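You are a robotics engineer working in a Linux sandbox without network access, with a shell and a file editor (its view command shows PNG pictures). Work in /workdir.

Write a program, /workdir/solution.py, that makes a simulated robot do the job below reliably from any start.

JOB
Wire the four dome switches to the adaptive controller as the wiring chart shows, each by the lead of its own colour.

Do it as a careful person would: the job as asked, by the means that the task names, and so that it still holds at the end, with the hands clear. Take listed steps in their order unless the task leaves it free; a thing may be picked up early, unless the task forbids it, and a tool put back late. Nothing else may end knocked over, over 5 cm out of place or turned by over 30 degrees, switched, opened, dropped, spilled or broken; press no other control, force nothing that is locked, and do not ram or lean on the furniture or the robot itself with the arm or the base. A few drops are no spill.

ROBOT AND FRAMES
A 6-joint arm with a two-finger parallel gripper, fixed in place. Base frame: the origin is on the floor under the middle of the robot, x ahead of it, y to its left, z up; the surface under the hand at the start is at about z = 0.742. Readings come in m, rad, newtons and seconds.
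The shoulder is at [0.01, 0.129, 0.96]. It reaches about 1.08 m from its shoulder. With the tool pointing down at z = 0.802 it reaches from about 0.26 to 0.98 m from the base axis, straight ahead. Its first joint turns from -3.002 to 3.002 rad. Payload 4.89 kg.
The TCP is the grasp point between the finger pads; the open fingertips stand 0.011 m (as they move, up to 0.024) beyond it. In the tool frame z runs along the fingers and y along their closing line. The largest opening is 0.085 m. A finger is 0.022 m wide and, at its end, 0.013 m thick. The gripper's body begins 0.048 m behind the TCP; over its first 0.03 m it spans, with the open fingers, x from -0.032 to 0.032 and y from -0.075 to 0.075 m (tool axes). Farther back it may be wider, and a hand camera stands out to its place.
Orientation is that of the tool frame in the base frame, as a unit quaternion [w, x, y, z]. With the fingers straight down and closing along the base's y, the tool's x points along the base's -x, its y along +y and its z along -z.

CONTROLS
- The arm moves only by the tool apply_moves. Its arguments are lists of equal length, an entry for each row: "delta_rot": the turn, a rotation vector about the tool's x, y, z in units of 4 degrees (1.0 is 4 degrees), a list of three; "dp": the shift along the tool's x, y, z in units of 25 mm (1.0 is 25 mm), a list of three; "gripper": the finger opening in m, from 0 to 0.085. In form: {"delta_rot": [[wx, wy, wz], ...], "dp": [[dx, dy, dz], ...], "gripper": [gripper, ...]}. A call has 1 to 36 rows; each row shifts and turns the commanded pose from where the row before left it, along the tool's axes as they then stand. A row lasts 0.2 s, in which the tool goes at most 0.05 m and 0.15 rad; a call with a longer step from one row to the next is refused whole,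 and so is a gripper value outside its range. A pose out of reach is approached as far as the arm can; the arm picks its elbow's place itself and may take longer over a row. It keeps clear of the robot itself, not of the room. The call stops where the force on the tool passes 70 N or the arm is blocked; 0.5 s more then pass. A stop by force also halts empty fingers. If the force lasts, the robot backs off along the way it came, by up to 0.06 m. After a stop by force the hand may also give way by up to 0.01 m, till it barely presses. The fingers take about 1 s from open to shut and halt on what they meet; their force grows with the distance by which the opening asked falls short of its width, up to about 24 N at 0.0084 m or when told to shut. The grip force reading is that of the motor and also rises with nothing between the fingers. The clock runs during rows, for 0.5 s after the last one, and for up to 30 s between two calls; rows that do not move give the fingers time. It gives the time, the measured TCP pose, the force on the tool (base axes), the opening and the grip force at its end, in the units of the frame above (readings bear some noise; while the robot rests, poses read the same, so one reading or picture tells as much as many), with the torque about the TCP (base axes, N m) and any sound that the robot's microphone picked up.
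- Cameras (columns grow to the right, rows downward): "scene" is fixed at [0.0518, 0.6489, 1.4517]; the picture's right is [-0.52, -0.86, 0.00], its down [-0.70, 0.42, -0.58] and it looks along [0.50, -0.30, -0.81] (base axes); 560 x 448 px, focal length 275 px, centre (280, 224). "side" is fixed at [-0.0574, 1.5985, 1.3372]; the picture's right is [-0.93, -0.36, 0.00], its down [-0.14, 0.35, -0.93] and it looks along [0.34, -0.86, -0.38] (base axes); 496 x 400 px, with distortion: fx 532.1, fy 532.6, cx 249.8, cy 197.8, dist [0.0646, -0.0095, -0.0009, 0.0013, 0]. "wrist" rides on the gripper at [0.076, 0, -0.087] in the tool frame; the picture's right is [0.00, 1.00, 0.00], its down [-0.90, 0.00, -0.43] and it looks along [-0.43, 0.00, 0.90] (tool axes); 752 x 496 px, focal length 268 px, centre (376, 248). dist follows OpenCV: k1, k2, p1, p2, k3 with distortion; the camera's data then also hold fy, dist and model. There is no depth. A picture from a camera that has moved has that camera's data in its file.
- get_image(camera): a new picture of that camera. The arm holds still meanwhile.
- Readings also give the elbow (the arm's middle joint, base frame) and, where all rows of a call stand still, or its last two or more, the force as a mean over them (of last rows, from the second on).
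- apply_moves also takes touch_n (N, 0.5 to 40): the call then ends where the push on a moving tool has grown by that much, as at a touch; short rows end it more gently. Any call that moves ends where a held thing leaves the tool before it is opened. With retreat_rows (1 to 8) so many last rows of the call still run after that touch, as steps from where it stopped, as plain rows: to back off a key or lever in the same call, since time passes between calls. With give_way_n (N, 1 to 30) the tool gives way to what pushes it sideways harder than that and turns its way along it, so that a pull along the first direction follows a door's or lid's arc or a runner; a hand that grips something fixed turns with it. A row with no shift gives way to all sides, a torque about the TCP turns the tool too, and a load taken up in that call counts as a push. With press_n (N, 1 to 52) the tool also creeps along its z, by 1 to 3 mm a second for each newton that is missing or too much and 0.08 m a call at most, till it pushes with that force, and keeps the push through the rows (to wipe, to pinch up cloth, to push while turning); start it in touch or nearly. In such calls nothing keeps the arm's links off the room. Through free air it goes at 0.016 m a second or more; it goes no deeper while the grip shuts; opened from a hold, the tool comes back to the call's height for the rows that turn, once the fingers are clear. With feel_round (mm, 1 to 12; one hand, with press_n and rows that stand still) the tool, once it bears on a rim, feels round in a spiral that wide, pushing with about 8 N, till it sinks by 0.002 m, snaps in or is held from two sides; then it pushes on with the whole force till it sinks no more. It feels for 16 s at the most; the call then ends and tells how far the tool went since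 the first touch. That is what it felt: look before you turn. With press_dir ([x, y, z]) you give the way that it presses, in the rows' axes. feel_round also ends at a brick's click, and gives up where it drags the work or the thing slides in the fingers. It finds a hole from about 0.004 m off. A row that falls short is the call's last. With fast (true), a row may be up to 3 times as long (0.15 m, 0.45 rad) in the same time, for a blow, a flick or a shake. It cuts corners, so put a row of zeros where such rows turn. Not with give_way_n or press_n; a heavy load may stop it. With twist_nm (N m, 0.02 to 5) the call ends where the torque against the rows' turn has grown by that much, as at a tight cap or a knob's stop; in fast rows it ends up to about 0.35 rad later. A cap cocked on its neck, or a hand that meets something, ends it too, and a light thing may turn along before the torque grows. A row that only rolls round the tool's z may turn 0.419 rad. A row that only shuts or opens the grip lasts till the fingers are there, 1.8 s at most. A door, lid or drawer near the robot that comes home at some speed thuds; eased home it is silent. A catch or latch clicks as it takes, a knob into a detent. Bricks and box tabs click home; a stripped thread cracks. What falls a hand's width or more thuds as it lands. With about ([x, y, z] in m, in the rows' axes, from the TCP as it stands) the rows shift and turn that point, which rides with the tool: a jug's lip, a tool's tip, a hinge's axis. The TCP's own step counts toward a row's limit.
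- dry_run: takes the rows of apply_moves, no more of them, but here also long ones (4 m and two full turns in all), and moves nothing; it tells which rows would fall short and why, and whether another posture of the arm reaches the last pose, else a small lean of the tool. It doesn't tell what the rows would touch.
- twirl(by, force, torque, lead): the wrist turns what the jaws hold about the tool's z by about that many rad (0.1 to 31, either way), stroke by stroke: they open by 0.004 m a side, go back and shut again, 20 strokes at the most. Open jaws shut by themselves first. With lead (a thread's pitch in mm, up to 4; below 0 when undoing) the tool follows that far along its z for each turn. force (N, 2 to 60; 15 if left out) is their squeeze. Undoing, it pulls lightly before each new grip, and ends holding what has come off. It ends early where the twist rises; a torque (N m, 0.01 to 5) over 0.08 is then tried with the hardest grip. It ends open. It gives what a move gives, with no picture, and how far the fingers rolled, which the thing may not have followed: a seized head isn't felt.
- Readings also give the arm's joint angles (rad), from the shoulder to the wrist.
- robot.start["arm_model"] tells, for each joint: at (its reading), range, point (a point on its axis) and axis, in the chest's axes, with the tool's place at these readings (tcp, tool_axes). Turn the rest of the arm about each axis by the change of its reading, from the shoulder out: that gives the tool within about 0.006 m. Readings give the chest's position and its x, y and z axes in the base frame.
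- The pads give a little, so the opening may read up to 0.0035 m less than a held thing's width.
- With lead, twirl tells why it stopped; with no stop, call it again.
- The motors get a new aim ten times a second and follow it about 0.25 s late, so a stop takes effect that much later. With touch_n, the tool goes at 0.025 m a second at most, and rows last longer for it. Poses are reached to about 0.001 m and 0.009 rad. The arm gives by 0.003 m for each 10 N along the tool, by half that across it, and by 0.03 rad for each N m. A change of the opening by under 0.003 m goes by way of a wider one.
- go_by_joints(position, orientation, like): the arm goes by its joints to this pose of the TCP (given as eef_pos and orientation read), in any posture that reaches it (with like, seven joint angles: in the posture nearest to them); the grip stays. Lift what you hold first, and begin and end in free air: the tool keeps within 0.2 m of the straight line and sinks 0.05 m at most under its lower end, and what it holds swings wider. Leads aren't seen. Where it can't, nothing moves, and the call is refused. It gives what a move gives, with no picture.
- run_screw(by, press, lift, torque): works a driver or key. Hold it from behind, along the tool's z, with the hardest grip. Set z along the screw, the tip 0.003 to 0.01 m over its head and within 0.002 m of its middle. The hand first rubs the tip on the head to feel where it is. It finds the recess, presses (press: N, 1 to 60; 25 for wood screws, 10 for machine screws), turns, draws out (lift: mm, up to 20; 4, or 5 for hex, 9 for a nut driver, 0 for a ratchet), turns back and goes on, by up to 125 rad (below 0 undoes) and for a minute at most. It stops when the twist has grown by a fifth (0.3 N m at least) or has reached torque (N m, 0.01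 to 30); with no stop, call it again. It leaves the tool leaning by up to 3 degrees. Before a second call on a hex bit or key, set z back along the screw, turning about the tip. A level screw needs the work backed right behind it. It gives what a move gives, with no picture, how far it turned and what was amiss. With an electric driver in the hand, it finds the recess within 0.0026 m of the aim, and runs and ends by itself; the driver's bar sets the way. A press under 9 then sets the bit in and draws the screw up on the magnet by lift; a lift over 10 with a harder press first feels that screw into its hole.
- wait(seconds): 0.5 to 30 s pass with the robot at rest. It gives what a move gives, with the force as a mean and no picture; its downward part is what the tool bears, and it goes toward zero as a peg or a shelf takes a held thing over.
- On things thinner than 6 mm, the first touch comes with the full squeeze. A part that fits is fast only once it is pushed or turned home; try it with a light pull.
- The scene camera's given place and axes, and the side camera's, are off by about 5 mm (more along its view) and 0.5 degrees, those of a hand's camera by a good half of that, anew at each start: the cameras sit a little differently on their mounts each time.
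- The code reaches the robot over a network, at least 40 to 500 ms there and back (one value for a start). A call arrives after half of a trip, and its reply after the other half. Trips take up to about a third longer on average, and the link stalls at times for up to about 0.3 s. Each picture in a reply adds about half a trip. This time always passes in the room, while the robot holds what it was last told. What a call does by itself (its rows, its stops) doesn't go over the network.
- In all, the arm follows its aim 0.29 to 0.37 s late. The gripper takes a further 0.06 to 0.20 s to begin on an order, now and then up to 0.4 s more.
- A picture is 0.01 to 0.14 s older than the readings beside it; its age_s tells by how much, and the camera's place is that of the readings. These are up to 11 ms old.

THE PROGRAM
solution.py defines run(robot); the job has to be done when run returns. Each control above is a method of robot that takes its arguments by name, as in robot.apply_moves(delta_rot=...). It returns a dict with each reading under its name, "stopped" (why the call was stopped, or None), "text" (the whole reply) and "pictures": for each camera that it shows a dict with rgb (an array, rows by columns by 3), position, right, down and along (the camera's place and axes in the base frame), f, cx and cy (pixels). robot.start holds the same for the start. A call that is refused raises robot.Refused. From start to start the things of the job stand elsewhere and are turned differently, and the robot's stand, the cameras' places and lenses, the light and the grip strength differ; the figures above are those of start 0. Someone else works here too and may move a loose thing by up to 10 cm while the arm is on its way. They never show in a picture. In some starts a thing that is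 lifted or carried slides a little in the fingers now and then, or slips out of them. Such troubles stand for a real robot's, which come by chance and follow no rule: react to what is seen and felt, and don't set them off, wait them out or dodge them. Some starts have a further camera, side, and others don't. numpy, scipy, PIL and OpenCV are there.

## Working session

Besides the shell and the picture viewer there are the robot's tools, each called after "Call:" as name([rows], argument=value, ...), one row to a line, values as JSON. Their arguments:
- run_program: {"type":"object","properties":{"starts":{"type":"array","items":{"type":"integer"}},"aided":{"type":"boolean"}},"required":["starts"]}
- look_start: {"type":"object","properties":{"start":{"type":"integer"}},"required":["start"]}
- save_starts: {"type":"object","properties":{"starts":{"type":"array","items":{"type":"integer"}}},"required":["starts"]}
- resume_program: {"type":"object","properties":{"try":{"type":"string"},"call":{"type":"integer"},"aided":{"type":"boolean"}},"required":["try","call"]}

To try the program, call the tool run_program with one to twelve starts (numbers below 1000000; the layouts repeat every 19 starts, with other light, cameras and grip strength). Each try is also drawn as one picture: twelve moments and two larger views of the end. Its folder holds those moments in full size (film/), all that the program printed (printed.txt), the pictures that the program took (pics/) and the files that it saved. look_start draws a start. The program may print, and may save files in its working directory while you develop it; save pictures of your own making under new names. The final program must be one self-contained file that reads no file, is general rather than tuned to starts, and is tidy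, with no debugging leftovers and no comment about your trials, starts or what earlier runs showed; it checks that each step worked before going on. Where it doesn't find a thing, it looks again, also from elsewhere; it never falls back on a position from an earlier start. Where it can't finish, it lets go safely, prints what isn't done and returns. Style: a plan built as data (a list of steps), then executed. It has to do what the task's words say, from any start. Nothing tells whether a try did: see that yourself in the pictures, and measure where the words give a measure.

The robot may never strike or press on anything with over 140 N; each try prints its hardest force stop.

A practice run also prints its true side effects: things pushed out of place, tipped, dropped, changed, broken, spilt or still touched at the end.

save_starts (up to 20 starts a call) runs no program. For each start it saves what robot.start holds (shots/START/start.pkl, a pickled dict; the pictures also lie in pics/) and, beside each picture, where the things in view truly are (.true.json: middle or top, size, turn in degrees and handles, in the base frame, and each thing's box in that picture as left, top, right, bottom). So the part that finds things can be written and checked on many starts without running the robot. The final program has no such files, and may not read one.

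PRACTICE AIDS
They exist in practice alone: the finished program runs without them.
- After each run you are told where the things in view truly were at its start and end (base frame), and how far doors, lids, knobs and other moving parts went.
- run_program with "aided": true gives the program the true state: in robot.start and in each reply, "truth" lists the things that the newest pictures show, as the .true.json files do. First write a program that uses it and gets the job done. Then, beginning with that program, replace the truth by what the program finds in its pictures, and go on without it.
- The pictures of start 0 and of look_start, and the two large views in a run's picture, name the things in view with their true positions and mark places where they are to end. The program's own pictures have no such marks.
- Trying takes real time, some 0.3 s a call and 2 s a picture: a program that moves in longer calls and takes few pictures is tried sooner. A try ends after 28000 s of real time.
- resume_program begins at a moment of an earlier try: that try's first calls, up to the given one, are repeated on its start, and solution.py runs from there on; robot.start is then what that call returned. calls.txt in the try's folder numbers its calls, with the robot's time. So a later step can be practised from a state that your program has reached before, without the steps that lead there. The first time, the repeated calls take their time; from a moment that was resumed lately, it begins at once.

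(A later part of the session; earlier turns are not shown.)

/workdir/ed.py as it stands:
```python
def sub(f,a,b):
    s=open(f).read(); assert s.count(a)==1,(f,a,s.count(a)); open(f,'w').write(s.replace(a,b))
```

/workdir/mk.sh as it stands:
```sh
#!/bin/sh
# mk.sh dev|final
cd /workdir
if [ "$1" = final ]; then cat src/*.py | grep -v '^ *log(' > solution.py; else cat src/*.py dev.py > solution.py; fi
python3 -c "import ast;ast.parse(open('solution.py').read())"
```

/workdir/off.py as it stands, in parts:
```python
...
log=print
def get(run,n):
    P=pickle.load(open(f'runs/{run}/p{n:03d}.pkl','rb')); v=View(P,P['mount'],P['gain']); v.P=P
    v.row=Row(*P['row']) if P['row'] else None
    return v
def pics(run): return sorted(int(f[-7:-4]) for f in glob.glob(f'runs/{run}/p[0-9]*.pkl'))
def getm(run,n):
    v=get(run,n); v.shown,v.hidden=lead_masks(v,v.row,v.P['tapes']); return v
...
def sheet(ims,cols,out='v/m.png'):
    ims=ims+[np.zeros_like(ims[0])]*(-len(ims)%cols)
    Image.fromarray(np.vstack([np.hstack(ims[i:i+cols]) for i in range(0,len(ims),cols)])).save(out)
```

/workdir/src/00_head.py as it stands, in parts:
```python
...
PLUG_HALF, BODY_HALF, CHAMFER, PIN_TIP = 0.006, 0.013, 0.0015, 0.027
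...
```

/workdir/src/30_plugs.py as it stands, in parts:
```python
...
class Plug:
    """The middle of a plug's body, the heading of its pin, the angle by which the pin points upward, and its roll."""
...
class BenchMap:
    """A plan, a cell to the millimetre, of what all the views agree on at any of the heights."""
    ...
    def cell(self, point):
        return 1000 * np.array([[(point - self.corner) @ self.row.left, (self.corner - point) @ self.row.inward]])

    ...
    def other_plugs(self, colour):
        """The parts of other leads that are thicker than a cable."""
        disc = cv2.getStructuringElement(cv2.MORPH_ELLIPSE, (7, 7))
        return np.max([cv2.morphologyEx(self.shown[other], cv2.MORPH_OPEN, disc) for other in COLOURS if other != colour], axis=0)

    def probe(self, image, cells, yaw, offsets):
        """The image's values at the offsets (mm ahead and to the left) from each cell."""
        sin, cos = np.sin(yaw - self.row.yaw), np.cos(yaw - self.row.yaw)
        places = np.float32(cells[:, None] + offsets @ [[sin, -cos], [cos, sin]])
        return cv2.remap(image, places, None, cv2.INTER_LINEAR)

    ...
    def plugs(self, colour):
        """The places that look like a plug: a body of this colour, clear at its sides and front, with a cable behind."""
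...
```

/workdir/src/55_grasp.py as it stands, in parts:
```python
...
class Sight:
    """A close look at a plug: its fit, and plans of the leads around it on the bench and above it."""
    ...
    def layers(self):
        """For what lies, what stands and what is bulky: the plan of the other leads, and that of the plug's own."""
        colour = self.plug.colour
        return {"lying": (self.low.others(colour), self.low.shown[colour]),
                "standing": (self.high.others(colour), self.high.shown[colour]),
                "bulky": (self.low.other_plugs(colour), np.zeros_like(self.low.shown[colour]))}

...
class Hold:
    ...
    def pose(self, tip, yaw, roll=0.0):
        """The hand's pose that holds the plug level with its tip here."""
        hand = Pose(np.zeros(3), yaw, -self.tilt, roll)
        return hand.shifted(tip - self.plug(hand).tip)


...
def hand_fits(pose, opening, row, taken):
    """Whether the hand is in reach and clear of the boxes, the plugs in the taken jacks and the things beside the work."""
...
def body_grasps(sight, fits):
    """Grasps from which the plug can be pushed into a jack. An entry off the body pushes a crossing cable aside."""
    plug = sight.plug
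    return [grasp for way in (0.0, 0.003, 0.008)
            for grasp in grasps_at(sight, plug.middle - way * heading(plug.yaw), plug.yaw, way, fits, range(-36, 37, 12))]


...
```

```bash
cd /workdir && grep -n -B14 -A8 "TROUBLE" runs/018_start43/log.txt | cut -c1-230 | head -60; grep -n -B45 -A3 "TROUBLE" runs/018_start44/log.txt | cut -c1-230 | head -80; cat off.py ov.py
```

```text
118-  #93 t=210.8 rows=11  p=[0.4784, 0.3933, 0.8438] F=[0.27, -0.81, -0.15] w=0.085  
119-  #94 picture
120-  #95 t=214.8 rows=14  p=[0.4798, 0.3931, 0.8423] F=[-0.13, 0.17, -0.19] w=0.085  
121-  #96 picture
122-examine 96 yellow (array([0.4808, 0.3958, 0.748 ]), array([-1.45,  0.  ,  0.1 ,  0.96]))
123-grasp (0.003, 0.024, np.float64(0.0), np.float64(-0.0), np.float64(0.767), np.float64(0.0))
124-  #97 t=217.7 rows=3  p=[0.4795, 0.3983, 0.8436] F=[-0.06, 0.3, 0.09] w=0.0244  
125-  #98 t=219.4 rows=4  p=[0.4784, 0.3982, 0.7936] F=[-0.1, 0.3, -0.3] w=0.0244  
126-  #99 t=220.7 rows=2  p=[0.4806, 0.3993, 0.792] F=[0.7, 0.5, -1.2] w=0.0244  
127-  #100 t=223.1 rows=8 {'touch_n': 3} p=[0.4811, 0.3989, 0.7663] F=[0.3, -0.1, 0.3] w=0.0244  
128-  #101 t=224.4 rows=2 {'touch_n': 4} p=[0.4812, 0.3989, 0.7664] F=[-0.08, -0.03, -0.08] w=0.0244  
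129-  #102 t=226.2 rows=3  p=[0.4812, 0.3989, 0.7664] F=[0.01, -0.07, 0.1] w=0.0119  
130-  #103 t=228.1 rows=5  p=[0.4826, 0.3995, 0.779] F=[0.2, 0.0, -0.2] w=0.0119  
131-  #104 t=231.2 rows=36 {'touch_n': 3} p=[0.4806, 0.3985, 0.8296] F=[-1.0, -0.4, 0.4] w=0.0 stopped in row 6: the held thing left the tool; the commanded pose is now the measured one 
132:TROUBLE the plug slipped from the fingers
133-  #105 t=233.1 rows=3  p=[0.4807, 0.3986, 0.8294] F=[0.05, 0.05, 0.06] w=0.0179  
134-  #106 t=234.2 rows=1  p=[0.4808, 0.3981, 0.8367] F=[0.3, 0.1, 0.7] w=0.0179  
135-  #107 t=238.0 rows=15  p=[0.5155, 0.5964, 0.9972] F=[-0.23, -0.07, 0.3] w=0.0852  
136-  #108 picture
137-survey {'yellow': [(92, -186, np.float64(-1.4), 0.84), (141, 201, np.float64(1.7), 0.66)]}
138-  #109 t=241.6 rows=9  p=[0.4794, 0.3919, 0.8444] F=[0.0, -0.54, 0.02] w=0.0852  
139-  #110 picture
140-  #111 t=245.7 rows=14  p=[0.4805, 0.3894, 0.8419] F=[0.03, -0.22, -0.06] w=0.0852  
314-in hand 245 -1.5 -0.4 0.99 0.0121 [-1.   0.  18.9] -0.0
315-  #246 t=561.9 rows=2  p=[0.4909, 0.5782, 0.7935] F=[1.0, -0.2, 0.0] w=0.0121  
316-  #247 t=563.0 rows=2  p=[0.4923, 0.5749, 0.7935] F=[0.4, 0.3, 0.0] w=0.0121  
317-  #248 t=564.1 rows=2  p=[0.4928, 0.5759, 0.7936] F=[0.3, 0.3, -0.1] w=0.0121  
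318-  #249 t=565.1 rows=2  p=[0.4922, 0.5762, 0.7936] F=[0.2, -0.3, -0.4] w=0.0121  
319-  #250 t=567.2 rows=15 {'touch_n': 14} p=[0.4968, 0.5759, 0.794] F=[-2.8, -1.6, -0.3] w=0.0121 stopped in row 7: the force on the tool changed by as much as was asked; the commanded pos 
320-push 0.0 0.0 14 0.2 []
321-  #251 t=568.5 rows=3  p=[0.4934, 0.5757, 0.7939] F=[-0.1, 0.5, -0.1] w=0.0121  
322-  #252 t=569.6 rows=2  p=[0.4934, 0.5755, 0.7959] F=[-0.1, -1.0, 0.4] w=0.0121  
323-  #253 t=570.6 rows=2  p=[0.493, 0.5746, 0.7961] F=[0.9, 0.1, -1.1] w=0.0121  
324-  #254 t=571.7 rows=2  p=[0.4919, 0.5754, 0.7949] F=[0.7, -0.5, 0.1] w=0.0121  
325-  #255 t=572.8 rows=2  p=[0.493, 0.5747, 0.7958] F=[-0.4, 0.0, -0.8] w=0.0121  
326-  #256 t=574.8 rows=15 {'touch_n': 14} p=[0.4969, 0.5756, 0.7958] F=[-2.4, -0.5, -1.6] w=0.0121 stopped in row 7: the force on the tool changed by as much as was asked; the commanded pos 
327-push 0.0022 0.0 14 0.3 []
328-  #257 t=576.1 rows=3  p=[0.4931, 0.5752, 0.7957] F=[0.3, 0.2, -0.1] w=0.0121  
329-  #258 t=577.2 rows=2  p=[0.4934, 0.575, 0.7922] F=[0.3, -0.2, -0.1] w=0.0121  
330-  #259 t=578.2 rows=2  p=[0.4928, 0.5759, 0.7916] F=[0.2, 0.8, -0.8] w=0.0121  
331-  #260 t=579.3 rows=2  p=[0.4923, 0.5751, 0.7903] F=[-1.0, -0.2, 0.4] w=0.0121  
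332-  #261 t=580.4 rows=2  p=[0.4922, 0.5748, 0.7912] F=[0.7, -0.4, 0.4] w=0.0121  
333-  #262 t=582.4 rows=15 {'touch_n': 14} p=[0.4972, 0.5759, 0.7912] F=[-0.7, -0.3, -2.0] w=0.0121 stopped in row 7: the force on the tool changed by as much as was asked; the commanded pos 
334-push -0.0022 0.0 14 0.6 []
335-  #263 t=583.6 rows=3  p=[0.4933, 0.5749, 0.7919] F=[1.1, -0.4, -0.3] w=0.0121  
336-  #264 t=584.7 rows=2  p=[0.4927, 0.5742, 0.7989] F=[-0.5, 0.2, -0.8] w=0.0121  
337-  #265 t=585.8 rows=2  p=[0.4923, 0.5754, 0.7979] F=[-0.3, 0.1, 0.3] w=0.0121  
338-  #266 t=587.8 rows=15 {'touch_n': 14} p=[0.4969, 0.5762, 0.798] F=[-2.5, -0.7, -0.6] w=0.0121 stopped in row 7: the force on the tool changed by as much as was asked; the commanded pos 
339-push 0.0044 0.0 14 0.3 []
340-  #267 t=589.0 rows=3  p=[0.4933, 0.5754, 0.7981] F=[-0.2, 0.2, 0.1] w=0.0121  
341-  #268 t=590.1 rows=2  p=[0.4929, 0.5771, 0.7937] F=[0.0, 1.0, 0.2] w=0.0121  
342-  #269 t=592.2 rows=15 {'touch_n': 14} p=[0.497, 0.5768, 0.7923] F=[-2.0, -0.7, -1.0] w=0.0121 stopped in row 8: the force on the tool changed by as much as was asked; the commanded pos 
343-push 0.0 0.002 14 0.4 []
344-  #270 t=593.5 rows=3  p=[0.4934, 0.5768, 0.7938] F=[-0.3, -0.7, -0.6] w=0.0121  
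345-  #271 t=594.6 rows=2  p=[0.4934, 0.5732, 0.7948] F=[-0.1, -0.6, 0.2] w=0.0121  
346-  #272 t=595.6 rows=2  p=[0.4927, 0.5736, 0.7936] F=[-0.1, -0.3, -0.5] w=0.0121  
347-  #273 t=597.8 rows=15 {'touch_n': 14} p=[0.4968, 0.5735, 0.7941] F=[-2.6, 0.4, 0.2] w=0.0121 stopped in row 8: the force on the tool changed by as much as was asked; the commanded pos 
348-push 0.0 -0.002 14 0.2 []
349-  #274 t=599.1 rows=3  p=[0.4936, 0.5729, 0.794] F=[0.1, 0.1, -0.1] w=0.0121  
350-  #275 t=600.1 rows=2  p=[0.4937, 0.575, 0.7887] F=[0.7, 0.4, 0.1] w=0.0121  
351-  #276 t=601.2 rows=2  p=[0.4925, 0.5746, 0.7888] F=[0.1, -0.3, -1.4] w=0.0121  
352-  #277 t=602.3 rows=2  p=[0.493, 0.5755, 0.7896] F=[0.6, -0.1, 0.3] w=0.0121  
353-  #278 t=603.4 rows=2  p=[0.4922, 0.576, 0.7886] F=[-0.3, -0.8, -0.3] w=0.0121  
354-  #279 t=606.2 rows=15 {'touch_n': 14} p=[0.504, 0.575, 0.7897] F=[-1.1, -0.3, -0.8] w=0.0121 stopped in row 11: the force on the tool changed by as much as was asked; the commanded po 
355-push -0.0044 0.0 14 7.4 []
356-  #280 t=607.9 rows=9 {'touch_n': 22} p=[0.504, 0.575, 0.7896] F=[-0.3, 0.3, 1.8] w=0.0121 stopped in row 6: the force on the tool changed by as much as was asked; the commanded pos 
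357-push -0.0044 0.0 22 7.4 []
358-  #281 t=609.4 rows=4  p=[0.4928, 0.576, 0.7884] F=[0.4, 0.1, 0.3] w=0.0121  
359:TROUBLE the green plug did not go into its jack
360-  #282 t=611.0 rows=5  p=[0.4731, 0.5757, 0.7895] F=[0.3, 0.6, -0.3] w=0.0121  
361-  #283 t=616.1 rows=22  p=[0.3297, 0.3167, 0.7919] F=[-0.5, 0.7, 0.0] w=0.0121  
362-  #284 t=618.3 rows=8 {'touch_n': 3} p=[0.3286, 0.3173, 0.7719] F=[0.1, -0.3, 0.6] w=0.0121 stopped in row 8: the force on the tool changed by as much as was asked; the commanded pos 
import pickle,glob,re,sys
exec(''.join(open(f).read() for f in sorted(glob.glob('src/*.py'))))
from PIL import Image
log=print
def get(run,n):
    P=pickle.load(open(f'runs/{run}/p{n:03d}.pkl','rb')); v=View(P,P['mount'],P['gain']); v.P=P
    v.row=Row(*P['row']) if P['row'] else None
    return v
def pics(run): return sorted(int(f[-7:-4]) for f in glob.glob(f'runs/{run}/p[0-9]*.pkl'))
def getm(run,n):
    v=get(run,n); v.shown,v.hidden=lead_masks(v,v.row,v.P['tapes']); return v
def draw(v,plugs,half=45,sc=3,at=None):
    u=np.int32(v.project(plugs[0].middle) if at is None else at); im=np.pad(np.clip(v.rgb,0,255).astype(np.uint8),((200,200),(200,200),(0,0)))
    u=np.clip(u,-100,[850,590])
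    im=cv2.resize(np.ascontiguousarray(im[u[1]-half+200:u[1]+half+200,u[0]-half+200:u[0]+half+200]),None,fx=sc,fy=sc,interpolation=cv2.INTER_CUBIC)
    for p in plugs:
        for part in (BODY_SHAPE,NECK_SHAPE,cone((BODY_HALF,.00175),(PIN_TIP,.00175))):
            q=(v.project(p.place(part))-u+half+0.5)*sc-0.5
            cv2.polylines(im,[np.int32(cv2.convexHull(np.float32(q))*16)],True,(255,0,255),1,cv2.LINE_AA,4)
    return im
def sheet(ims,cols,out='v/m.png'):
    ims=ims+[np.zeros_like(ims[0])]*(-len(ims)%cols)
    Image.fromarray(np.vstack([np.hstack(ims[i:i+cols]) for i in range(0,len(ims),cols)])).save(out)
exec(open('off.py').read())
# ov.py run cols [first last]: the overview pictures of a run, cropped
run=sys.argv[1]; cols=int(sys.argv[2]); lo,hi=(int(sys.argv[3]),int(sys.argv[4])) if len(sys.argv)>3 else (0,9999)
ims=[]
for n in pics(run):
    if not lo<=n<=hi: continue
    P=pickle.load(open(f'runs/{run}/p{n:03d}.pkl','rb'))
    if P['row'] is None or abs(P['pose'][1][1]-LEAD_VIEWS[0][4])>0.02 or P['pose'][0][2]<0.95: continue
    im=np.ascontiguousarray(P['rgb'][70:320,110:610]); cv2.putText(im,str(n),(3,15),0,0.55,(255,0,255),2); ims.append(im)
sheet(ims,cols)
```

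```bash
cd /workdir && sed -n 141,160p runs/018_start51/log.txt | cut -c1-200; python3 - <<'E'
exec(open('off.py').read())
a=[np.clip(get('018_start51',n).rgb,0,255).astype(np.uint8) for n in (65,67)]
b=[np.clip(get('018_start44',n).rgb,0,255).astype(np.uint8) for n in (245,)]
print(pics('018_start44'))
sheet(a+b,2)
E
```

```text
survey {'yellow': [(108, -124, np.float64(-1.6), 0.77)]}
  #107 t=209.5 rows=10  p=[0.3646, 0.4998, 0.8445] F=[-0.14, -0.31, -0.47] w=0.0851  
  #108 picture
  #109 t=213.2 rows=14  p=[0.3663, 0.5002, 0.8422] F=[0.14, 0.22, 0.24] w=0.0851  
  #110 picture
examine 110 yellow (array([0.367 , 0.5037, 0.748 ]), array([-1.52,  0.  ,  0.08,  0.98]))
grasp (0.003, 0.024, np.float64(0.0), np.float64(-0.0), np.float64(0.767), np.float64(0.0))
  #111 t=215.8 rows=3  p=[0.3658, 0.5062, 0.8422] F=[0.06, 0.27, -0.08] w=0.0245  
  #112 t=217.3 rows=4  p=[0.3642, 0.5055, 0.7915] F=[0.4, -0.3, -0.8] w=0.0245  
  #113 t=218.4 rows=2  p=[0.3676, 0.5073, 0.7922] F=[0.2, -0.2, 0.4] w=0.0245  
  #114 t=220.5 rows=8 {'touch_n': 3} p=[0.3689, 0.5075, 0.7719] F=[-0.2, 0.4, 0.3] w=0.0245 stopped in row 8: the force on the tool changed by as much as was asked; the commanded pos 
  #115 t=221.6 rows=2 {'touch_n': 4} p=[0.3661, 0.5067, 0.7731] F=[0.2, 0.8, 0.6] w=0.0245  
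  #116 t=223.5 rows=3  p=[0.3661, 0.5067, 0.7731] F=[0.18, 0.12, 0.2] w=0.0119  
  #117 t=225.2 rows=5  p=[0.3662, 0.5075, 0.7872] F=[0.4, 0.4, -0.7] w=0.0119  
  #118 t=237.2 rows=26 {'touch_n': 3} p=[0.4293, 0.685, 0.8011] F=[0.1, 0.3, -0.3] w=0.0119  
  #119 picture
in hand 119 1.0 -0.1 0.99 0.0119 [-3.   0.  25.1] -0.0
  #120 t=238.7 rows=2  p=[0.44, 0.685, 0.7997] F=[-0.1, -0.2, -0.6] w=0.0119  
  #121 t=242.1 rows=14 {'touch_n': 14} p=[0.4579, 0.6853, 0.7994] F=[-0.9, -0.3, -1.0] w=0.0119 stopped in row 14: the force on the tool changed by as much as was asked; the commanded po ['heard: snap
push 0.0 0.0 14 14.1 ['heard: snap']
[2, 4, 6, 9, 12, 15, 18, 21, 24, 27, 29, 31, 33, 35, 37, 39, 41, 52, 54, 56, 58, 60, 71, 76, 83, 85, 87, 89, 98, 107, 109, 111, 113, 124, 129, 136, 138, 140, 142, 151, 157, 159, 161, 163, 174, 179, 188, 190, 192, 194, 203, 223, 225, 227, 229, 240, 245, 288, 290, 292, 303, 308, 317, 319, 321, 323, 332, 341, 343, 345, 347, 349, 351, 353, 355, 357, 359]
```

View /workdir/v/m.png

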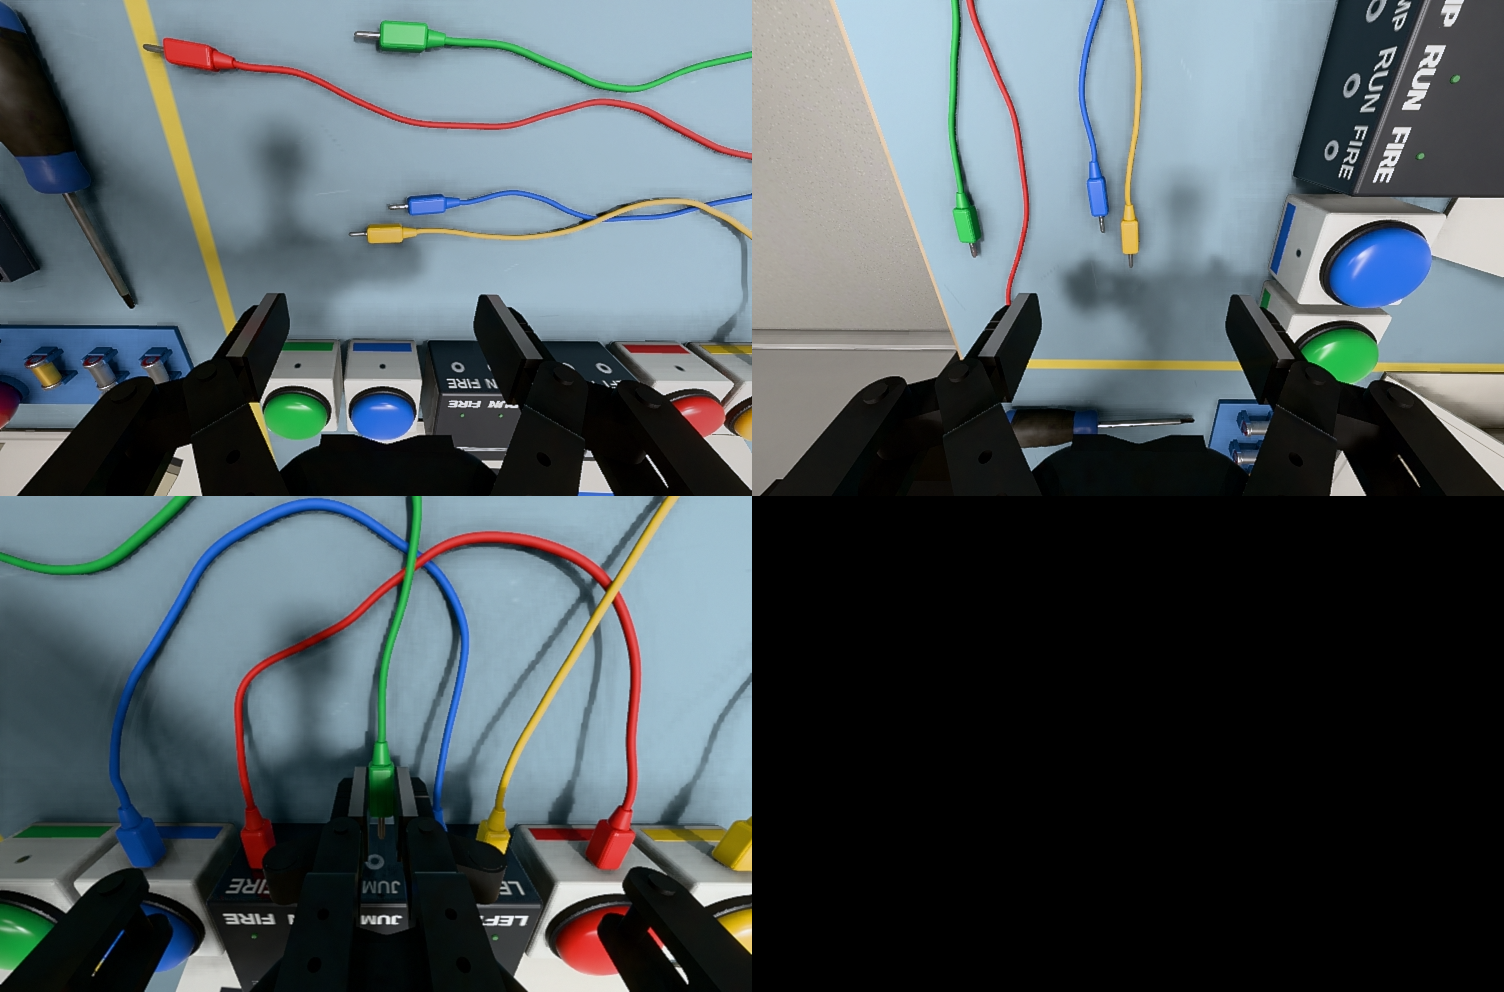

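```bash
cd /workdir && cp -r src src_v3 && python3 - <<'E'
from ed import sub
sub('src/30_plugs.py','''    def probe(self, image, cells, yaw, offsets):''','''    def other_pins(self, plug):
        """The bare pins of the plugs around this one."""
        pins = np.zeros_like(self.shown[plug.colour])
        for other in (other for colour in COLOURS for other in self.plugs(colour)):
            if other.colour != plug.colour or np.linalg.norm(other.middle - plug.middle) > BODY_HALF:
                cv2.line(pins, *(np.int32(self.cell(end)[0]).tolist() for end in (other.middle, other.tip)), 1.0, 4)
        return pins

    def probe(self, image, cells, yaw, offsets):''')
sub('src/55_grasp.py','''        colour = self.plug.colour
        return {''','''        colour = self.plug.colour
        bulky = np.maximum(self.low.other_plugs(colour), self.low.other_pins(self.plug))
        return {''')
sub('src/55_grasp.py','''(self.low.other_plugs(colour), np.zeros_like(self.low.shown[colour]))}''','''(bulky, np.zeros_like(bulky))}''')
E
cat > t_pin.py <<'E'
exec(open('off.py').read())
import time
ims=[]
for run,n in (('018_start51',67),('018_start43',96),('018_start44',229),('018_start44',292)):
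    t=open(f'runs/{run}/log.txt').read()
    m=re.search(rf'examine {n} (\w+) \(array\(\[(.*?)\]\), array\(\[(.*?)\]\)',t)
    c=m[1]; mid=np.array(eval(m[2])); a=eval(m[3])
    plug=Plug(c,mid,a[0],a[1],a[2])
    views=[getm(run,n-2),getm(run,n)]; row=views[0].row
    low, high = (BenchMap(views, row, plug.middle, (0.12, 0.12), heights) for heights in ((0.002, 0.005), np.arange(0.012, 0.06, 0.004)))
    s=Sight(plug,low,high); t0=time.time(); s.layers; print(time.time()-t0)
    g=sorted(body_grasps(s,lambda p,o:hand_fits(p,o,row,{})),key=lambda g:g.cost)
    print(run,n,[(x.way,x.opening,round(x.cost,1),round(np.linalg.norm(x.entry.place-x.pose.place),3)) for x in g[:4]])
    im=np.dstack([s.layers['bulky'][0],s.layers['lying'][0],s.layers['lying'][1]])
    ims.append(cv2.resize(np.uint8(im*255),None,fx=2,fy=2))
sheet(ims,4)
E
python3 t_pin.py
```

```text
0.39868974685668945
018_start51 67 [(0.0, 0.024, np.float64(57.6), np.float64(0.0)), (0.0, 0.019, np.float64(58.6), np.float64(0.0)), (0.0, 0.024, np.float64(64.5), np.float64(0.012)), (0.0, 0.019, np.float64(65.5), np.float64(0.012))]
0.5050578117370605
018_start43 96 [(0.003, 0.024, np.float64(0.0), np.float64(0.0)), (0.0, 0.024, np.float64(0.6), np.float64(0.0)), (0.003, 0.019, np.float64(1.0), np.float64(0.0)), (0.008, 0.024, np.float64(1.0), np.float64(0.0))]
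0.5390594005584717
018_start44 229 [(0.0, 0.024, np.float64(0.6), np.float64(0.0)), (0.0, 0.019, np.float64(1.6), np.float64(0.0)), (0.003, 0.024, np.float64(2.0), np.float64(0.0)), (0.003, 0.019, np.float64(3.0), np.float64(0.0))]
0.5014913082122803
018_start44 292 [(0.003, 0.024, np.float64(9.8), np.float64(0.024)), (0.008, 0.024, np.float64(9.9), np.float64(0.012)), (0.008, 0.019, np.float64(9.9), np.float64(0.012)), (0.0, 0.024, np.float64(10.4), np.float64(0.024))]
```

View /workdir/v/m.png

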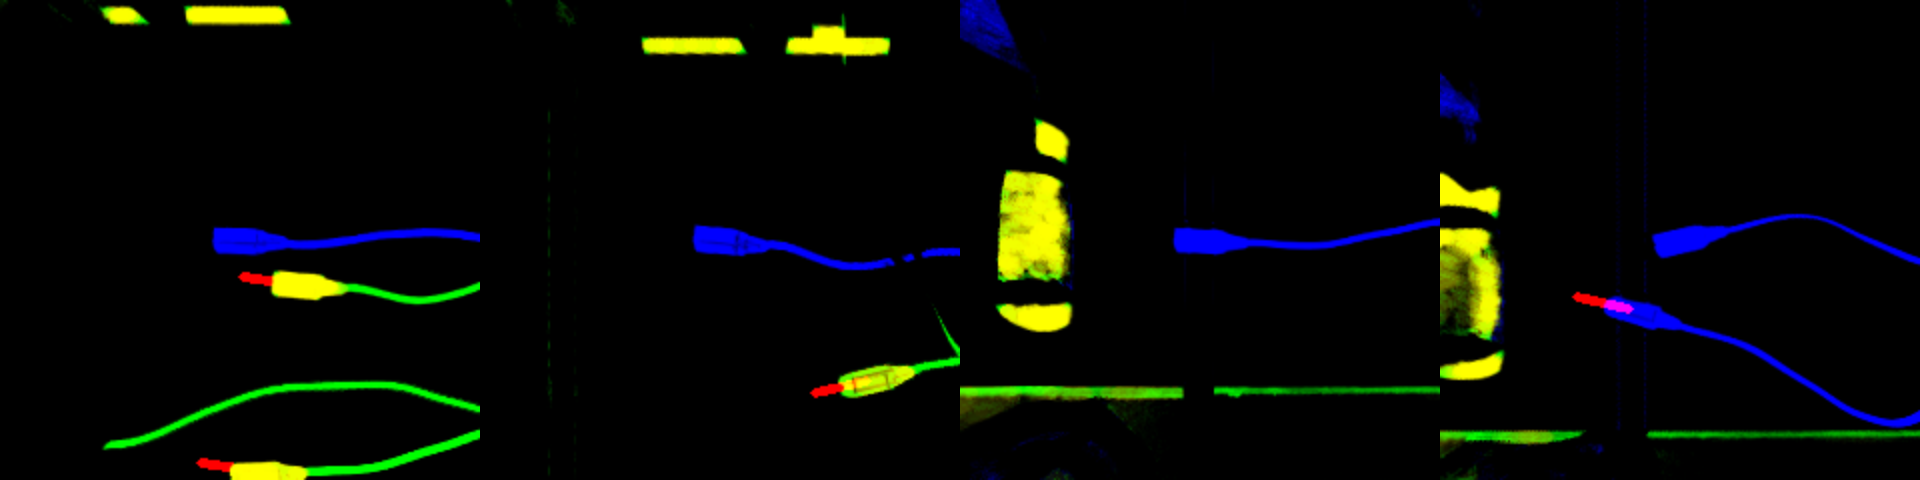

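```bash
cd /workdir && ./mk.sh dev && nproc
```

```text
2
```

Call:
run_program(starts=[115,117,118,121,122,123,126,129,130,131,132])

```text
start 115: the program ran to its end; ended at 659 s after 280 calls; force stops 0; side effects: none; picture: runs/019_start115/film.png
truly, at the start (base frame, m): green lead middle [0.358, 0.574, 0.744]; green plug middle [0.358, 0.768, 0.748], turned -85.0 degrees; green plug middle [0.359, 0.38, 0.748], turned -92.0 degrees; red lead middle [0.441, 0.541, 0.744]; red plug middle [0.403, 0.73, 0.748], turned -100.0 degrees; red plug middle [0.479, 0.352, 0.748], turned -87.0 degrees; blue lead middle [0.432, 0.6, 0.745]; blue plug middle [0.457, 0.793, 0.748], turned -87.0 degrees; blue plug middle [0.394, 0.41, 0.748], turned 176.0 degrees; yellow lead middle [0.529, 0.724, 0.744]; yellow plug middle [0.523, 0.918, 0.748], turned -112.0 degrees; yellow plug middle [0.534, 0.53, 0.748], turned -65.0 degrees
truly, at the end (base frame, m): green lead middle [0.471, 0.543, 0.758]; green plug middle [0.563, 0.433, 0.774], turned -149.0 degrees; green plug middle [0.563, 0.625, 0.774], turned -85.0 degrees; red lead middle [0.467, 0.662, 0.754]; red plug middle [0.563, 0.565, 0.774], turned -85.0 degrees; red plug middle [0.563, 0.747, 0.774], turned -91.0 degrees; blue lead middle [0.465, 0.595, 0.756]; blue plug middle [0.563, 0.503, 0.774], turned -93.0 degrees; blue plug middle [0.563, 0.655, 0.774], turned 93.0 degrees; yellow lead middle [0.506, 0.772, 0.754]; yellow plug middle [0.563, 0.685, 0.774], turned -72.0 degrees; yellow plug middle [0.563, 0.817, 0.774], turned -87.0 degrees; wiring chart middle [0.829, 0.627, 0.875], turned -85.0 degrees; green arcade button middle [0.564, 0.941, 0.759], turned 90.0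 degrees; white arcade button middle [0.627, 0.941, 0.759], turned 90.0 degrees; encoder roller middle [0.606, 0.297, 0.76], turned -90.0 degrees
all four switches are wired as the chart shows

start 117: the program ran to its end; ended at 575 s after 264 calls; force stops 0; side effects: none; picture: runs/019_start117/film.png
truly, at the start (base frame, m): green lead middle [0.349, 0.617, 0.744]; green plug middle [0.344, 0.811, 0.748], turned -84.0 degrees; green plug middle [0.353, 0.423, 0.748], turned -91.0 degrees; red lead middle [0.415, 0.631, 0.744]; red plug middle [0.415, 0.825, 0.748], turned -100.0 degrees; red plug middle [0.414, 0.437, 0.748], turned -85.0 degrees; blue lead middle [0.501, 0.654, 0.744]; blue plug middle [0.54, 0.844, 0.748], turned -114.0 degrees; blue plug middle [0.46, 0.464, 0.748], turned -87.0 degrees; yellow lead middle [0.495, 0.543, 0.745]; yellow plug middle [0.489, 0.737, 0.748], turned 12.0 degrees; yellow plug middle [0.498, 0.349, 0.748], turned -37.0 degrees; blue screwdriver middle [0.435, 0.29, 0.757], turned 0.0 degrees; trackball housing middle [0.445, 0.17, 0.762], turned -90.0 degrees; encoder roller middle [0.606, 0.297, 0.76], turned -90.0 degrees; encoder roller middle [0.606, 0.246, 0.76], turned -90.0 degrees
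truly, at the end (base frame, m): green lead middle [0.47, 0.543, 0.759]; green plug middle [0.563, 0.433, 0.774], turned 179.0 degrees; green plug middle [0.563, 0.625, 0.774], turned 59.0 degrees; red lead middle [0.468, 0.666, 0.756]; red plug middle [0.563, 0.565, 0.774], turned -150.0 degrees; red plug middle [0.563, 0.747, 0.774], turned -91.0 degrees; blue lead middle [0.465, 0.592, 0.754]; blue plug middle [0.563, 0.503, 0.774], turned -77.0 degrees; blue plug middle [0.563, 0.655, 0.774], turned 173.0 degrees; yellow lead middle [0.463, 0.764, 0.753]; yellow plug middle [0.563, 0.685, 0.774], turned -2.0 degrees; yellow plug middle [0.563, 0.817, 0.774], turned -90.0 degrees; wiring chart middle [0.835, 0.688, 0.875], turned -87.0 degrees; green arcade button middle [0.564, 0.941, 0.759], turned 90.0 degrees; white arcade button middle [0.627, 0.941, 0.759], turned 90.0 degrees; encoder roller middle [0.606, 0.297, 0.76], turned -90.0 degrees
all four switches are wired as the chart shows

start 118: the program ran to its end; ended at 575 s after 262 calls; force stops 0; side effects: none; picture: runs/019_start118/film.png
truly, at the start (base frame, m): green lead middle [0.324, 0.622, 0.745]; green plug middle [0.335, 0.816, 0.748], turned -121.0 degrees; green plug middle [0.314, 0.429, 0.748], turned -90.0 degrees; red lead middle [0.306, 0.506, 0.744]; red plug middle [0.282, 0.699, 0.748], turned -100.0 degrees; red plug middle [0.334, 0.314, 0.748], turned -67.0 degrees; blue lead middle [0.391, 0.456, 0.744]; blue plug middle [0.399, 0.65, 0.748], turned -104.0 degrees; blue plug middle [0.382, 0.262, 0.748], turned -79.0 degrees; yellow lead middle [0.435, 0.502, 0.744]; yellow plug middle [0.456, 0.695, 0.748], turned -120.0 degrees; yellow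 plug middle [0.413, 0.31, 0.748], turned -73.0 degrees
truly, at the end (base frame, m): green lead middle [0.421, 0.442, 0.758]; green plug middle [0.513, 0.333, 0.774], turned 136.0 degrees; green plug middle [0.513, 0.525, 0.774], turned 37.0 degrees; red lead middle [0.418, 0.568, 0.756]; red plug middle [0.513, 0.465, 0.774], turned -94.0 degrees; red plug middle [0.513, 0.647, 0.774], turned 39.0 degrees; blue lead middle [0.415, 0.493, 0.754]; blue plug middle [0.513, 0.403, 0.774], turned -90.0 degrees; blue plug middle [0.513, 0.555, 0.774], turned 125.0 degrees; yellow lead middle [0.425, 0.664, 0.755]; yellow plug middle [0.513, 0.717, 0.774], turned 15.0 degrees; yellow plug middle [0.513, 0.585, 0.774], turned 30.0 degrees; wiring chart middle [0.753, 0.57, 0.875], turned -99.0 degrees; green arcade button middle [0.514, 0.841, 0.759], turned 90.0 degrees; white arcade button middle [0.577, 0.841, 0.759], turned 90.0 degrees; encoder roller middle [0.556, 0.197, 0.76], turned -90.0 degrees
all four switches are wired as the chart shows

start 121: the program ran to its end; ended at 672 s after 278 calls; force stops 0; side effects: none; picture: runs/019_start121/film.png
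truly, at the start (base frame, m): green lead middle [0.39, 0.503, 0.744]; green plug middle [0.383, 0.697, 0.748], turned -84.0 degrees; green plug middle [0.397, 0.309, 0.748], turned -91.0 degrees; red lead middle [0.535, 0.656, 0.744]; red plug middle [0.498, 0.846, 0.748], turned -84.0 degrees; red plug middle [0.573, 0.466, 0.748], turned -72.0 degrees; blue lead middle [0.523, 0.492, 0.747]; blue plug middle [0.557, 0.684, 0.748], turned -118.0 degrees; blue plug middle [0.517, 0.298, 0.748], turned 156.0 degrees; yellow lead middle [0.517, 0.564, 0.745]; yellow plug middle [0.529, 0.756, 0.748], turned -99.0 degrees; yellow plug middle [0.517, 0.37, 0.748], turned 43.0 degrees; blue screwdriver middle [0.485, 0.24, 0.757], turned 0.0 degrees; trackball housing middle [0.495, 0.12, 0.762], turned -90.0 degrees; trackball cover middle [0.495, -0.028, 0.757], turned -90.0 degrees; encoder roller middle [0.656, 0.196, 0.76], turned -90.0 degrees
truly, at the end (base frame, m): green lead middle [0.52, 0.493, 0.759]; green plug middle [0.613, 0.383, 0.774], turned -170.0 degrees; green plug middle [0.613, 0.575, 0.774], turned -67.0 degrees; red lead middle [0.519, 0.616, 0.756]; red plug middle [0.613, 0.697, 0.774], turned -91.0 degrees; red plug middle [0.613, 0.515, 0.774], turned -86.0 degrees; blue lead middle [0.515, 0.542, 0.756]; blue plug middle [0.613, 0.453, 0.774], turned -81.0 degrees; blue plug middle [0.613, 0.605, 0.774], turned 107.0 degrees; yellow lead middle [0.517, 0.716, 0.755]; yellow plug middle [0.613, 0.767, 0.774], turned 91.0 degrees; yellow plug middle [0.613, 0.635, 0.774], turned 100.0 degrees; wiring chart middle [0.848, 0.638, 0.875], turned -82.0 degrees; green arcade button middle [0.614, 0.891, 0.759], turned 90.0 degrees; white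 arcade button middle [0.677, 0.891, 0.759], turned 90.0 degrees; encoder roller middle [0.656, 0.247, 0.76], turned -90.0 degrees
all four switches are wired as the chart shows

start 122: the program ran to its end; ended at 648 s after 280 calls; force stops 0; side effects: none; picture: runs/019_start122/film.png
truly, at the start (base frame, m): green lead middle [0.313, 0.6, 0.744]; green plug middle [0.308, 0.794, 0.748], turned -84.0 degrees; green plug middle [0.317, 0.406, 0.748], turned -91.0 degrees; red lead middle [0.443, 0.49, 0.745]; red plug middle [0.484, 0.675, 0.749], turned 161.0 degrees; red plug middle [0.408, 0.301, 0.748], turned -54.0 degrees; blue lead middle [0.392, 0.61, 0.744]; blue plug middle [0.383, 0.804, 0.748], turned -99.0 degrees; blue plug middle [0.401, 0.417, 0.748], turned -73.0 degrees; yellow lead middle [0.466, 0.631, 0.745]; yellow plug middle [0.495, 0.82, 0.748], turned -155.0 degrees; yellow plug middle [0.431, 0.444, 0.748], turned -94.0 degrees; blue screwdriver middle [0.385, 0.24, 0.757], turned 0.0 degrees; encoder roller middle [0.556, 0.247, 0.76], turned -90.0 degrees; encoder roller middle [0.556, 0.196, 0.76], turned -90.0 degrees; brass idler roller middle [0.55, 0.145, 0.76], turned -90.0 degrees
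truly, at the end (base frame, m): green lead middle [0.421, 0.492, 0.758]; green plug middle [0.513, 0.383, 0.774], turned -24.0 degrees; green plug middle [0.513, 0.575, 0.774], turned 99.0 degrees; red lead middle [0.418, 0.616, 0.755]; red plug middle [0.513, 0.515, 0.774], turned 75.0 degrees; red plug middle [0.513, 0.697, 0.774], turned -116.0 degrees; blue lead middle [0.415, 0.544, 0.755]; blue plug middle [0.513, 0.453, 0.774], turned 168.0 degrees; blue plug middle [0.513, 0.605, 0.774], turned 13.0 degrees; yellow lead middle [0.411, 0.702, 0.754]; yellow plug middle [0.513, 0.635, 0.774], turned -90.0 degrees; yellow plug middle [0.513, 0.767, 0.774], turned 47.0 degrees; wiring chart middle [0.754, 0.648, 0.875], turned -78.0 degrees; green arcade button middle [0.514, 0.891, 0.759], turned 90.0 degrees; white arcade button middle [0.577, 0.891, 0.759], turned 90.0 degrees; encoder roller middle [0.556, 0.247, 0.76], turned -90.0 degrees
all four switches are wired as the chart shows

start 123: the program ran to its end; ended at 588 s after 271 calls; force stops 0; side effects: none; picture: runs/019_start123/film.png
truly, at the start (base frame, m): green lead middle [0.271, 0.694, 0.744]; green plug middle [0.289, 0.887, 0.748], turned -91.0 degrees; green plug middle [0.254, 0.501, 0.748], turned -98.0 degrees; red lead middle [0.381, 0.715, 0.745]; red plug middle [0.33, 0.902, 0.748], turned -158.0 degrees; red plug middle [0.432, 0.528, 0.748], turned -18.0 degrees; blue lead middle [0.391, 0.544, 0.746]; blue plug middle [0.402, 0.738, 0.748], turned -109.0 degrees; blue plug middle [0.408, 0.35, 0.748], turned 153.0 degrees; yellow lead middle [0.383, 0.621, 0.744]; yellow plug middle [0.371, 0.813, 0.748], turned -110.0 degrees; yellow plug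 middle [0.401, 0.428, 0.748], turned -2.0 degrees
truly, at the end (base frame, m): green lead middle [0.37, 0.543, 0.76]; green plug middle [0.463, 0.433, 0.774], turned 168.0 degrees; green plug middle [0.463, 0.625, 0.774], turned 4.0 degrees; red lead middle [0.369, 0.666, 0.756]; red plug middle [0.463, 0.747, 0.774], turned -63.0 degrees; red plug middle [0.463, 0.565, 0.774], turned -40.0 degrees; blue lead middle [0.364, 0.588, 0.755]; blue plug middle [0.463, 0.503, 0.774], turned -48.0 degrees; blue plug middle [0.463, 0.655, 0.774], turned 137.0 degrees; yellow lead middle [0.362, 0.761, 0.754]; yellow plug middle [0.463, 0.685, 0.774], turned -119.0 degrees; yellow plug middle [0.463, 0.817, 0.774], turned -88.0 degrees; wiring chart middle [0.735, 0.639, 0.875], turned -90.0 degrees; green arcade button middle [0.464, 0.941, 0.759], turned 90.0 degrees; white arcade button middle [0.527, 0.941, 0.759], turned 90.0 degrees; encoder roller middle [0.506, 0.297, 0.76], turned -90.0 degrees
all four switches are wired as the chart shows

start 126: the program ran to its end; ended at 673 s after 297 calls; force stops 0; side effects: none; picture: runs/019_start126/film.png
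truly, at the start (base frame, m): green lead middle [0.325, 0.708, 0.744]; green plug middle [0.339, 0.901, 0.748], turned -90.0 degrees; green plug middle [0.311, 0.514, 0.748], turned -97.0 degrees; red lead middle [0.391, 0.7, 0.744]; red plug middle [0.405, 0.894, 0.748], turned -104.0 degrees; red plug middle [0.377, 0.507, 0.748], turned -89.0 degrees; blue lead middle [0.467, 0.55, 0.745]; blue plug middle [0.473, 0.738, 0.748], turned -99.0 degrees; blue plug middle [0.474, 0.359, 0.748], turned -94.0 degrees; yellow lead middle [0.468, 0.63, 0.746]; yellow plug middle [0.45, 0.82, 0.748], turned -134.0 degrees; yellow plug middle [0.481, 0.44, 0.75], turned -21.0 degrees; red ball middle [0.586, 0.127, 0.775], turned 90.0 degrees; cross screw middle [0.522, 0.149, 0.758], turned 90.0 degrees; cross screw middle [0.522, 0.107, 0.758], turned 90.0 degrees; brass idler roller middle [0.55, 0.195, 0.76], turned -90.0 degrees
truly, at the end (base frame, m): green lead middle [0.42, 0.543, 0.759]; green plug middle [0.513, 0.433, 0.774], turned 104.0 degrees; green plug middle [0.513, 0.625, 0.774], turned -143.0 degrees; red lead middle [0.418, 0.663, 0.755]; red plug middle [0.513, 0.747, 0.774], turned -45.0 degrees; red plug middle [0.513, 0.565, 0.774], turned 151.0 degrees; blue lead middle [0.414, 0.591, 0.755]; blue plug middle [0.513, 0.503, 0.774], turned 26.0 degrees; blue plug middle [0.513, 0.655, 0.774], turned 95.0 degrees; yellow lead middle [0.441, 0.718, 0.761]; yellow plug middle [0.513, 0.817, 0.774], turned 88.0 degrees; yellow plug middle [0.513, 0.685, 0.774], turned 90.0 degrees; wiring chart middle [0.754, 0.64, 0.875], turned -82.0 degrees; green arcade button middle [0.514, 0.941, 0.759], turned 90.0 degrees; white arcade button middle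 [0.577, 0.941, 0.759], turned 90.0 degrees; encoder roller middle [0.556, 0.297, 0.76], turned -90.0 degrees
all four switches are wired as the chart shows

start 129: the program ran to its end; ended at 600 s after 277 calls; force stops 0; side effects: none; picture: runs/019_start129/film.png
truly, at the start (base frame, m): green lead middle [0.242, 0.603, 0.744]; green plug middle [0.245, 0.797, 0.748], turned -86.0 degrees; green plug middle [0.239, 0.409, 0.748], turned -93.0 degrees; red lead middle [0.285, 0.447, 0.744]; red plug middle [0.29, 0.64, 0.748], turned -102.0 degrees; red plug middle [0.28, 0.253, 0.748], turned -87.0 degrees; blue lead middle [0.401, 0.632, 0.745]; blue plug middle [0.37, 0.819, 0.748], turned -110.0 degrees; blue plug middle [0.424, 0.445, 0.748], turned -86.0 degrees; yellow lead middle [0.425, 0.478, 0.745]; yellow plug middle [0.425, 0.665, 0.748], turned -99.0 degrees; yellow plug middle [0.437, 0.287, 0.748], turned -92.0 degrees; trackball leaflet middle [0.709, 0.05, 0.875], turned -90.0 degrees; encoder roller middle [0.506, 0.147, 0.76], turned -90.0 degrees; encoder roller middle [0.506, 0.198, 0.76], turned -90.0 degrees; brass idler roller middle [0.5, 0.096, 0.76], turned -90.0 degrees
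truly, at the end (base frame, m): green lead middle [0.371, 0.445, 0.759]; green plug middle [0.463, 0.333, 0.774], turned 143.0 degrees; green plug middle [0.463, 0.525, 0.774], turned -157.0 degrees; red lead middle [0.366, 0.564, 0.757]; red plug middle [0.463, 0.465, 0.774], turned -106.0 degrees; red plug middle [0.462, 0.647, 0.774], turned 141.0 degrees; blue lead middle [0.375, 0.489, 0.759]; blue plug middle [0.463, 0.403, 0.774], turned 172.0 degrees; blue plug middle [0.463, 0.555, 0.774], turned -90.0 degrees; yellow lead middle [0.393, 0.634, 0.753]; yellow plug middle [0.463, 0.585, 0.774], turned 98.0 degrees; yellow plug middle [0.463, 0.717, 0.774], turned -150.0 degrees; wiring chart middle [0.714, 0.569, 0.875], turned -80.0 degrees; green arcade button middle [0.464, 0.841, 0.759], turned 90.0 degrees; white arcade button middle [0.527, 0.841, 0.759], turned 90.0 degrees; encoder roller middle [0.506, 0.198, 0.76], turned -90.0 degrees
all four switches are wired as the chart shows

start 130: the program ran to its end; ended at 576 s after 260 calls; force stops 0; side effects: none; picture: runs/019_start130/film.png
truly, at the start (base frame, m): green lead middle [0.337, 0.594, 0.744]; green plug middle [0.333, 0.788, 0.748], turned -84.0 degrees; green plug middle [0.341, 0.4, 0.748], turned -91.0 degrees; red lead middle [0.361, 0.679, 0.744]; red plug middle [0.346, 0.873, 0.748], turned -96.0 degrees; red plug middle [0.376, 0.486, 0.748], turned -81.0 degrees; blue lead middle [0.443, 0.595, 0.744]; blue plug middle [0.436, 0.789, 0.748], turned -100.0 degrees; blue plug middle [0.449, 0.401, 0.748], turned -74.0 degrees; yellow lead middle [0.5, 0.606, 0.744]; yellow plug middle [0.498, 0.8, 0.748], turned -113.0 degrees; yellow plug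 middle [0.502, 0.412, 0.748], turned -66.0 degrees; brass idler roller middle [0.6, 0.195, 0.76], turned -90.0 degrees; encoder roller middle [0.606, 0.246, 0.76], turned -90.0 degrees; cross screw middle [0.572, 0.149, 0.758], turned 90.0 degrees; trackball housing middle [0.445, 0.17, 0.762], turned -90.0 degrees
truly, at the end (base frame, m): green lead middle [0.471, 0.543, 0.759]; green plug middle [0.563, 0.625, 0.774], turned 173.0 degrees; green plug middle [0.563, 0.433, 0.774], turned 68.0 degrees; red lead middle [0.47, 0.668, 0.756]; red plug middle [0.563, 0.747, 0.774], turned 80.0 degrees; red plug middle [0.563, 0.565, 0.774], turned -24.0 degrees; blue lead middle [0.465, 0.593, 0.754]; blue plug middle [0.563, 0.503, 0.774], turned -72.0 degrees; blue plug middle [0.563, 0.655, 0.774], turned 99.0 degrees; yellow lead middle [0.462, 0.759, 0.753]; yellow plug middle [0.563, 0.685, 0.774], turned -101.0 degrees; yellow plug middle [0.563, 0.817, 0.774], turned -90.0 degrees; wiring chart middle [0.798, 0.75, 0.875], turned -88.0 degrees; green arcade button middle [0.564, 0.941, 0.759], turned 90.0 degrees; white arcade button middle [0.627, 0.941, 0.759], turned 90.0 degrees; encoder roller middle [0.606, 0.297, 0.76], turned -90.0 degrees
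all four switches are wired as the chart shows

start 131: the program ran to its end; ended at 723 s after 279 calls; force stops 0; side effects: none; picture: runs/019_start131/film.png
truly, at the start (base frame, m): green lead middle [0.367, 0.673, 0.745]; green plug middle [0.403, 0.864, 0.748], turned -123.0 degrees; green plug middle [0.332, 0.482, 0.748], turned -99.0 degrees; red lead middle [0.381, 0.505, 0.744]; red plug middle [0.343, 0.695, 0.748], turned -83.0 degrees; red plug middle [0.417, 0.316, 0.748], turned -78.0 degrees; blue lead middle [0.474, 0.645, 0.744]; blue plug middle [0.454, 0.838, 0.748], turned -100.0 degrees; blue plug middle [0.491, 0.452, 0.748], turned -75.0 degrees; yellow lead middle [0.405, 0.536, 0.745]; yellow plug middle [0.439, 0.727, 0.748], turned -158.0 degrees; yellow plug middle [0.362, 0.348, 0.748], turned -128.0 degrees; encoder roller middle [0.556, 0.247, 0.76], turned -90.0 degrees; encoder roller middle [0.556, 0.196, 0.76], turned -90.0 degrees; blue screwdriver middle [0.385, 0.24, 0.757], turned 0.0 degrees; brass idler roller middle [0.55, 0.145, 0.76], turned -90.0 degrees
truly, at the end (base frame, m): green lead middle [0.42, 0.49, 0.757]; green plug middle [0.513, 0.383, 0.774], turned -138.0 degrees; green plug middle [0.513, 0.575, 0.774], turned -90.0 degrees; red lead middle [0.417, 0.616, 0.756]; red plug middle [0.513, 0.515, 0.774], turned 94.0 degrees; red plug middle [0.513, 0.697, 0.774], turned 92.0 degrees; blue lead middle [0.417, 0.539, 0.754]; blue plug middle [0.513, 0.605, 0.774], turned 75.0 degrees; blue plug middle [0.513, 0.453, 0.774], turned 115.0 degrees; yellow lead middle [0.416, 0.711, 0.754]; yellow plug middle [0.513, 0.767, 0.774], turned -38.0 degrees; yellow plug middle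 [0.513, 0.635, 0.774], turned 86.0 degrees; wiring chart middle [0.761, 0.612, 0.875], turned -99.0 degrees; green arcade button middle [0.514, 0.891, 0.759], turned 90.0 degrees; white arcade button middle [0.577, 0.891, 0.759], turned 90.0 degrees; encoder roller middle [0.556, 0.247, 0.76], turned -90.0 degrees
all four switches are wired as the chart shows

start 132: the program ran to its end; ended at 567 s after 260 calls; force stops 0; side effects: none; picture: runs/019_start132/film.png
truly, at the start (base frame, m): green lead middle [0.253, 0.577, 0.744]; green plug middle [0.234, 0.77, 0.748], turned -80.0 degrees; green plug middle [0.273, 0.384, 0.748], turned -87.0 degrees; red lead middle [0.321, 0.492, 0.744]; red plug middle [0.302, 0.685, 0.748], turned -95.0 degrees; red plug middle [0.34, 0.299, 0.748], turned -80.0 degrees; blue lead middle [0.376, 0.497, 0.744]; blue plug middle [0.337, 0.686, 0.748], turned -85.0 degrees; blue plug middle [0.419, 0.307, 0.748], turned -58.0 degrees; yellow lead middle [0.407, 0.577, 0.745]; yellow plug middle [0.433, 0.767, 0.748], turned -153.0 degrees; yellow plug middle [0.371, 0.388, 0.748], turned -90.0 degrees; blue screwdriver middle [0.335, 0.24, 0.757], turned 0.0 degrees; trackball housing middle [0.345, 0.12, 0.762], turned -90.0 degrees; encoder roller middle [0.506, 0.247, 0.76], turned -90.0 degrees; encoder roller middle [0.506, 0.196, 0.76], turned -90.0 degrees
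truly, at the end (base frame, m): green lead middle [0.371, 0.493, 0.759]; green plug middle [0.463, 0.383, 0.774], turned -79.0 degrees; green plug middle [0.463, 0.575, 0.774], turned 90.0 degrees; red lead middle [0.367, 0.615, 0.756]; red plug middle [0.463, 0.515, 0.774], turned -169.0 degrees; red plug middle [0.463, 0.697, 0.774], turned 68.0 degrees; blue lead middle [0.365, 0.544, 0.755]; blue plug middle [0.463, 0.453, 0.774], turned -10.0 degrees; blue plug middle [0.463, 0.605, 0.774], turned 168.0 degrees; yellow lead middle [0.362, 0.711, 0.754]; yellow plug middle [0.463, 0.635, 0.774], turned 29.0 degrees; yellow plug middle [0.463, 0.767, 0.774], turned 58.0 degrees; wiring chart middle [0.716, 0.544, 0.875], turned -91.0 degrees; green arcade button middle [0.464, 0.891, 0.759], turned 90.0 degrees; white arcade button middle [0.527, 0.891, 0.759], turned 90.0 degrees; encoder roller middle [0.506, 0.247, 0.76], turned -90.0 degrees
all four switches are wired as the chart shows
```

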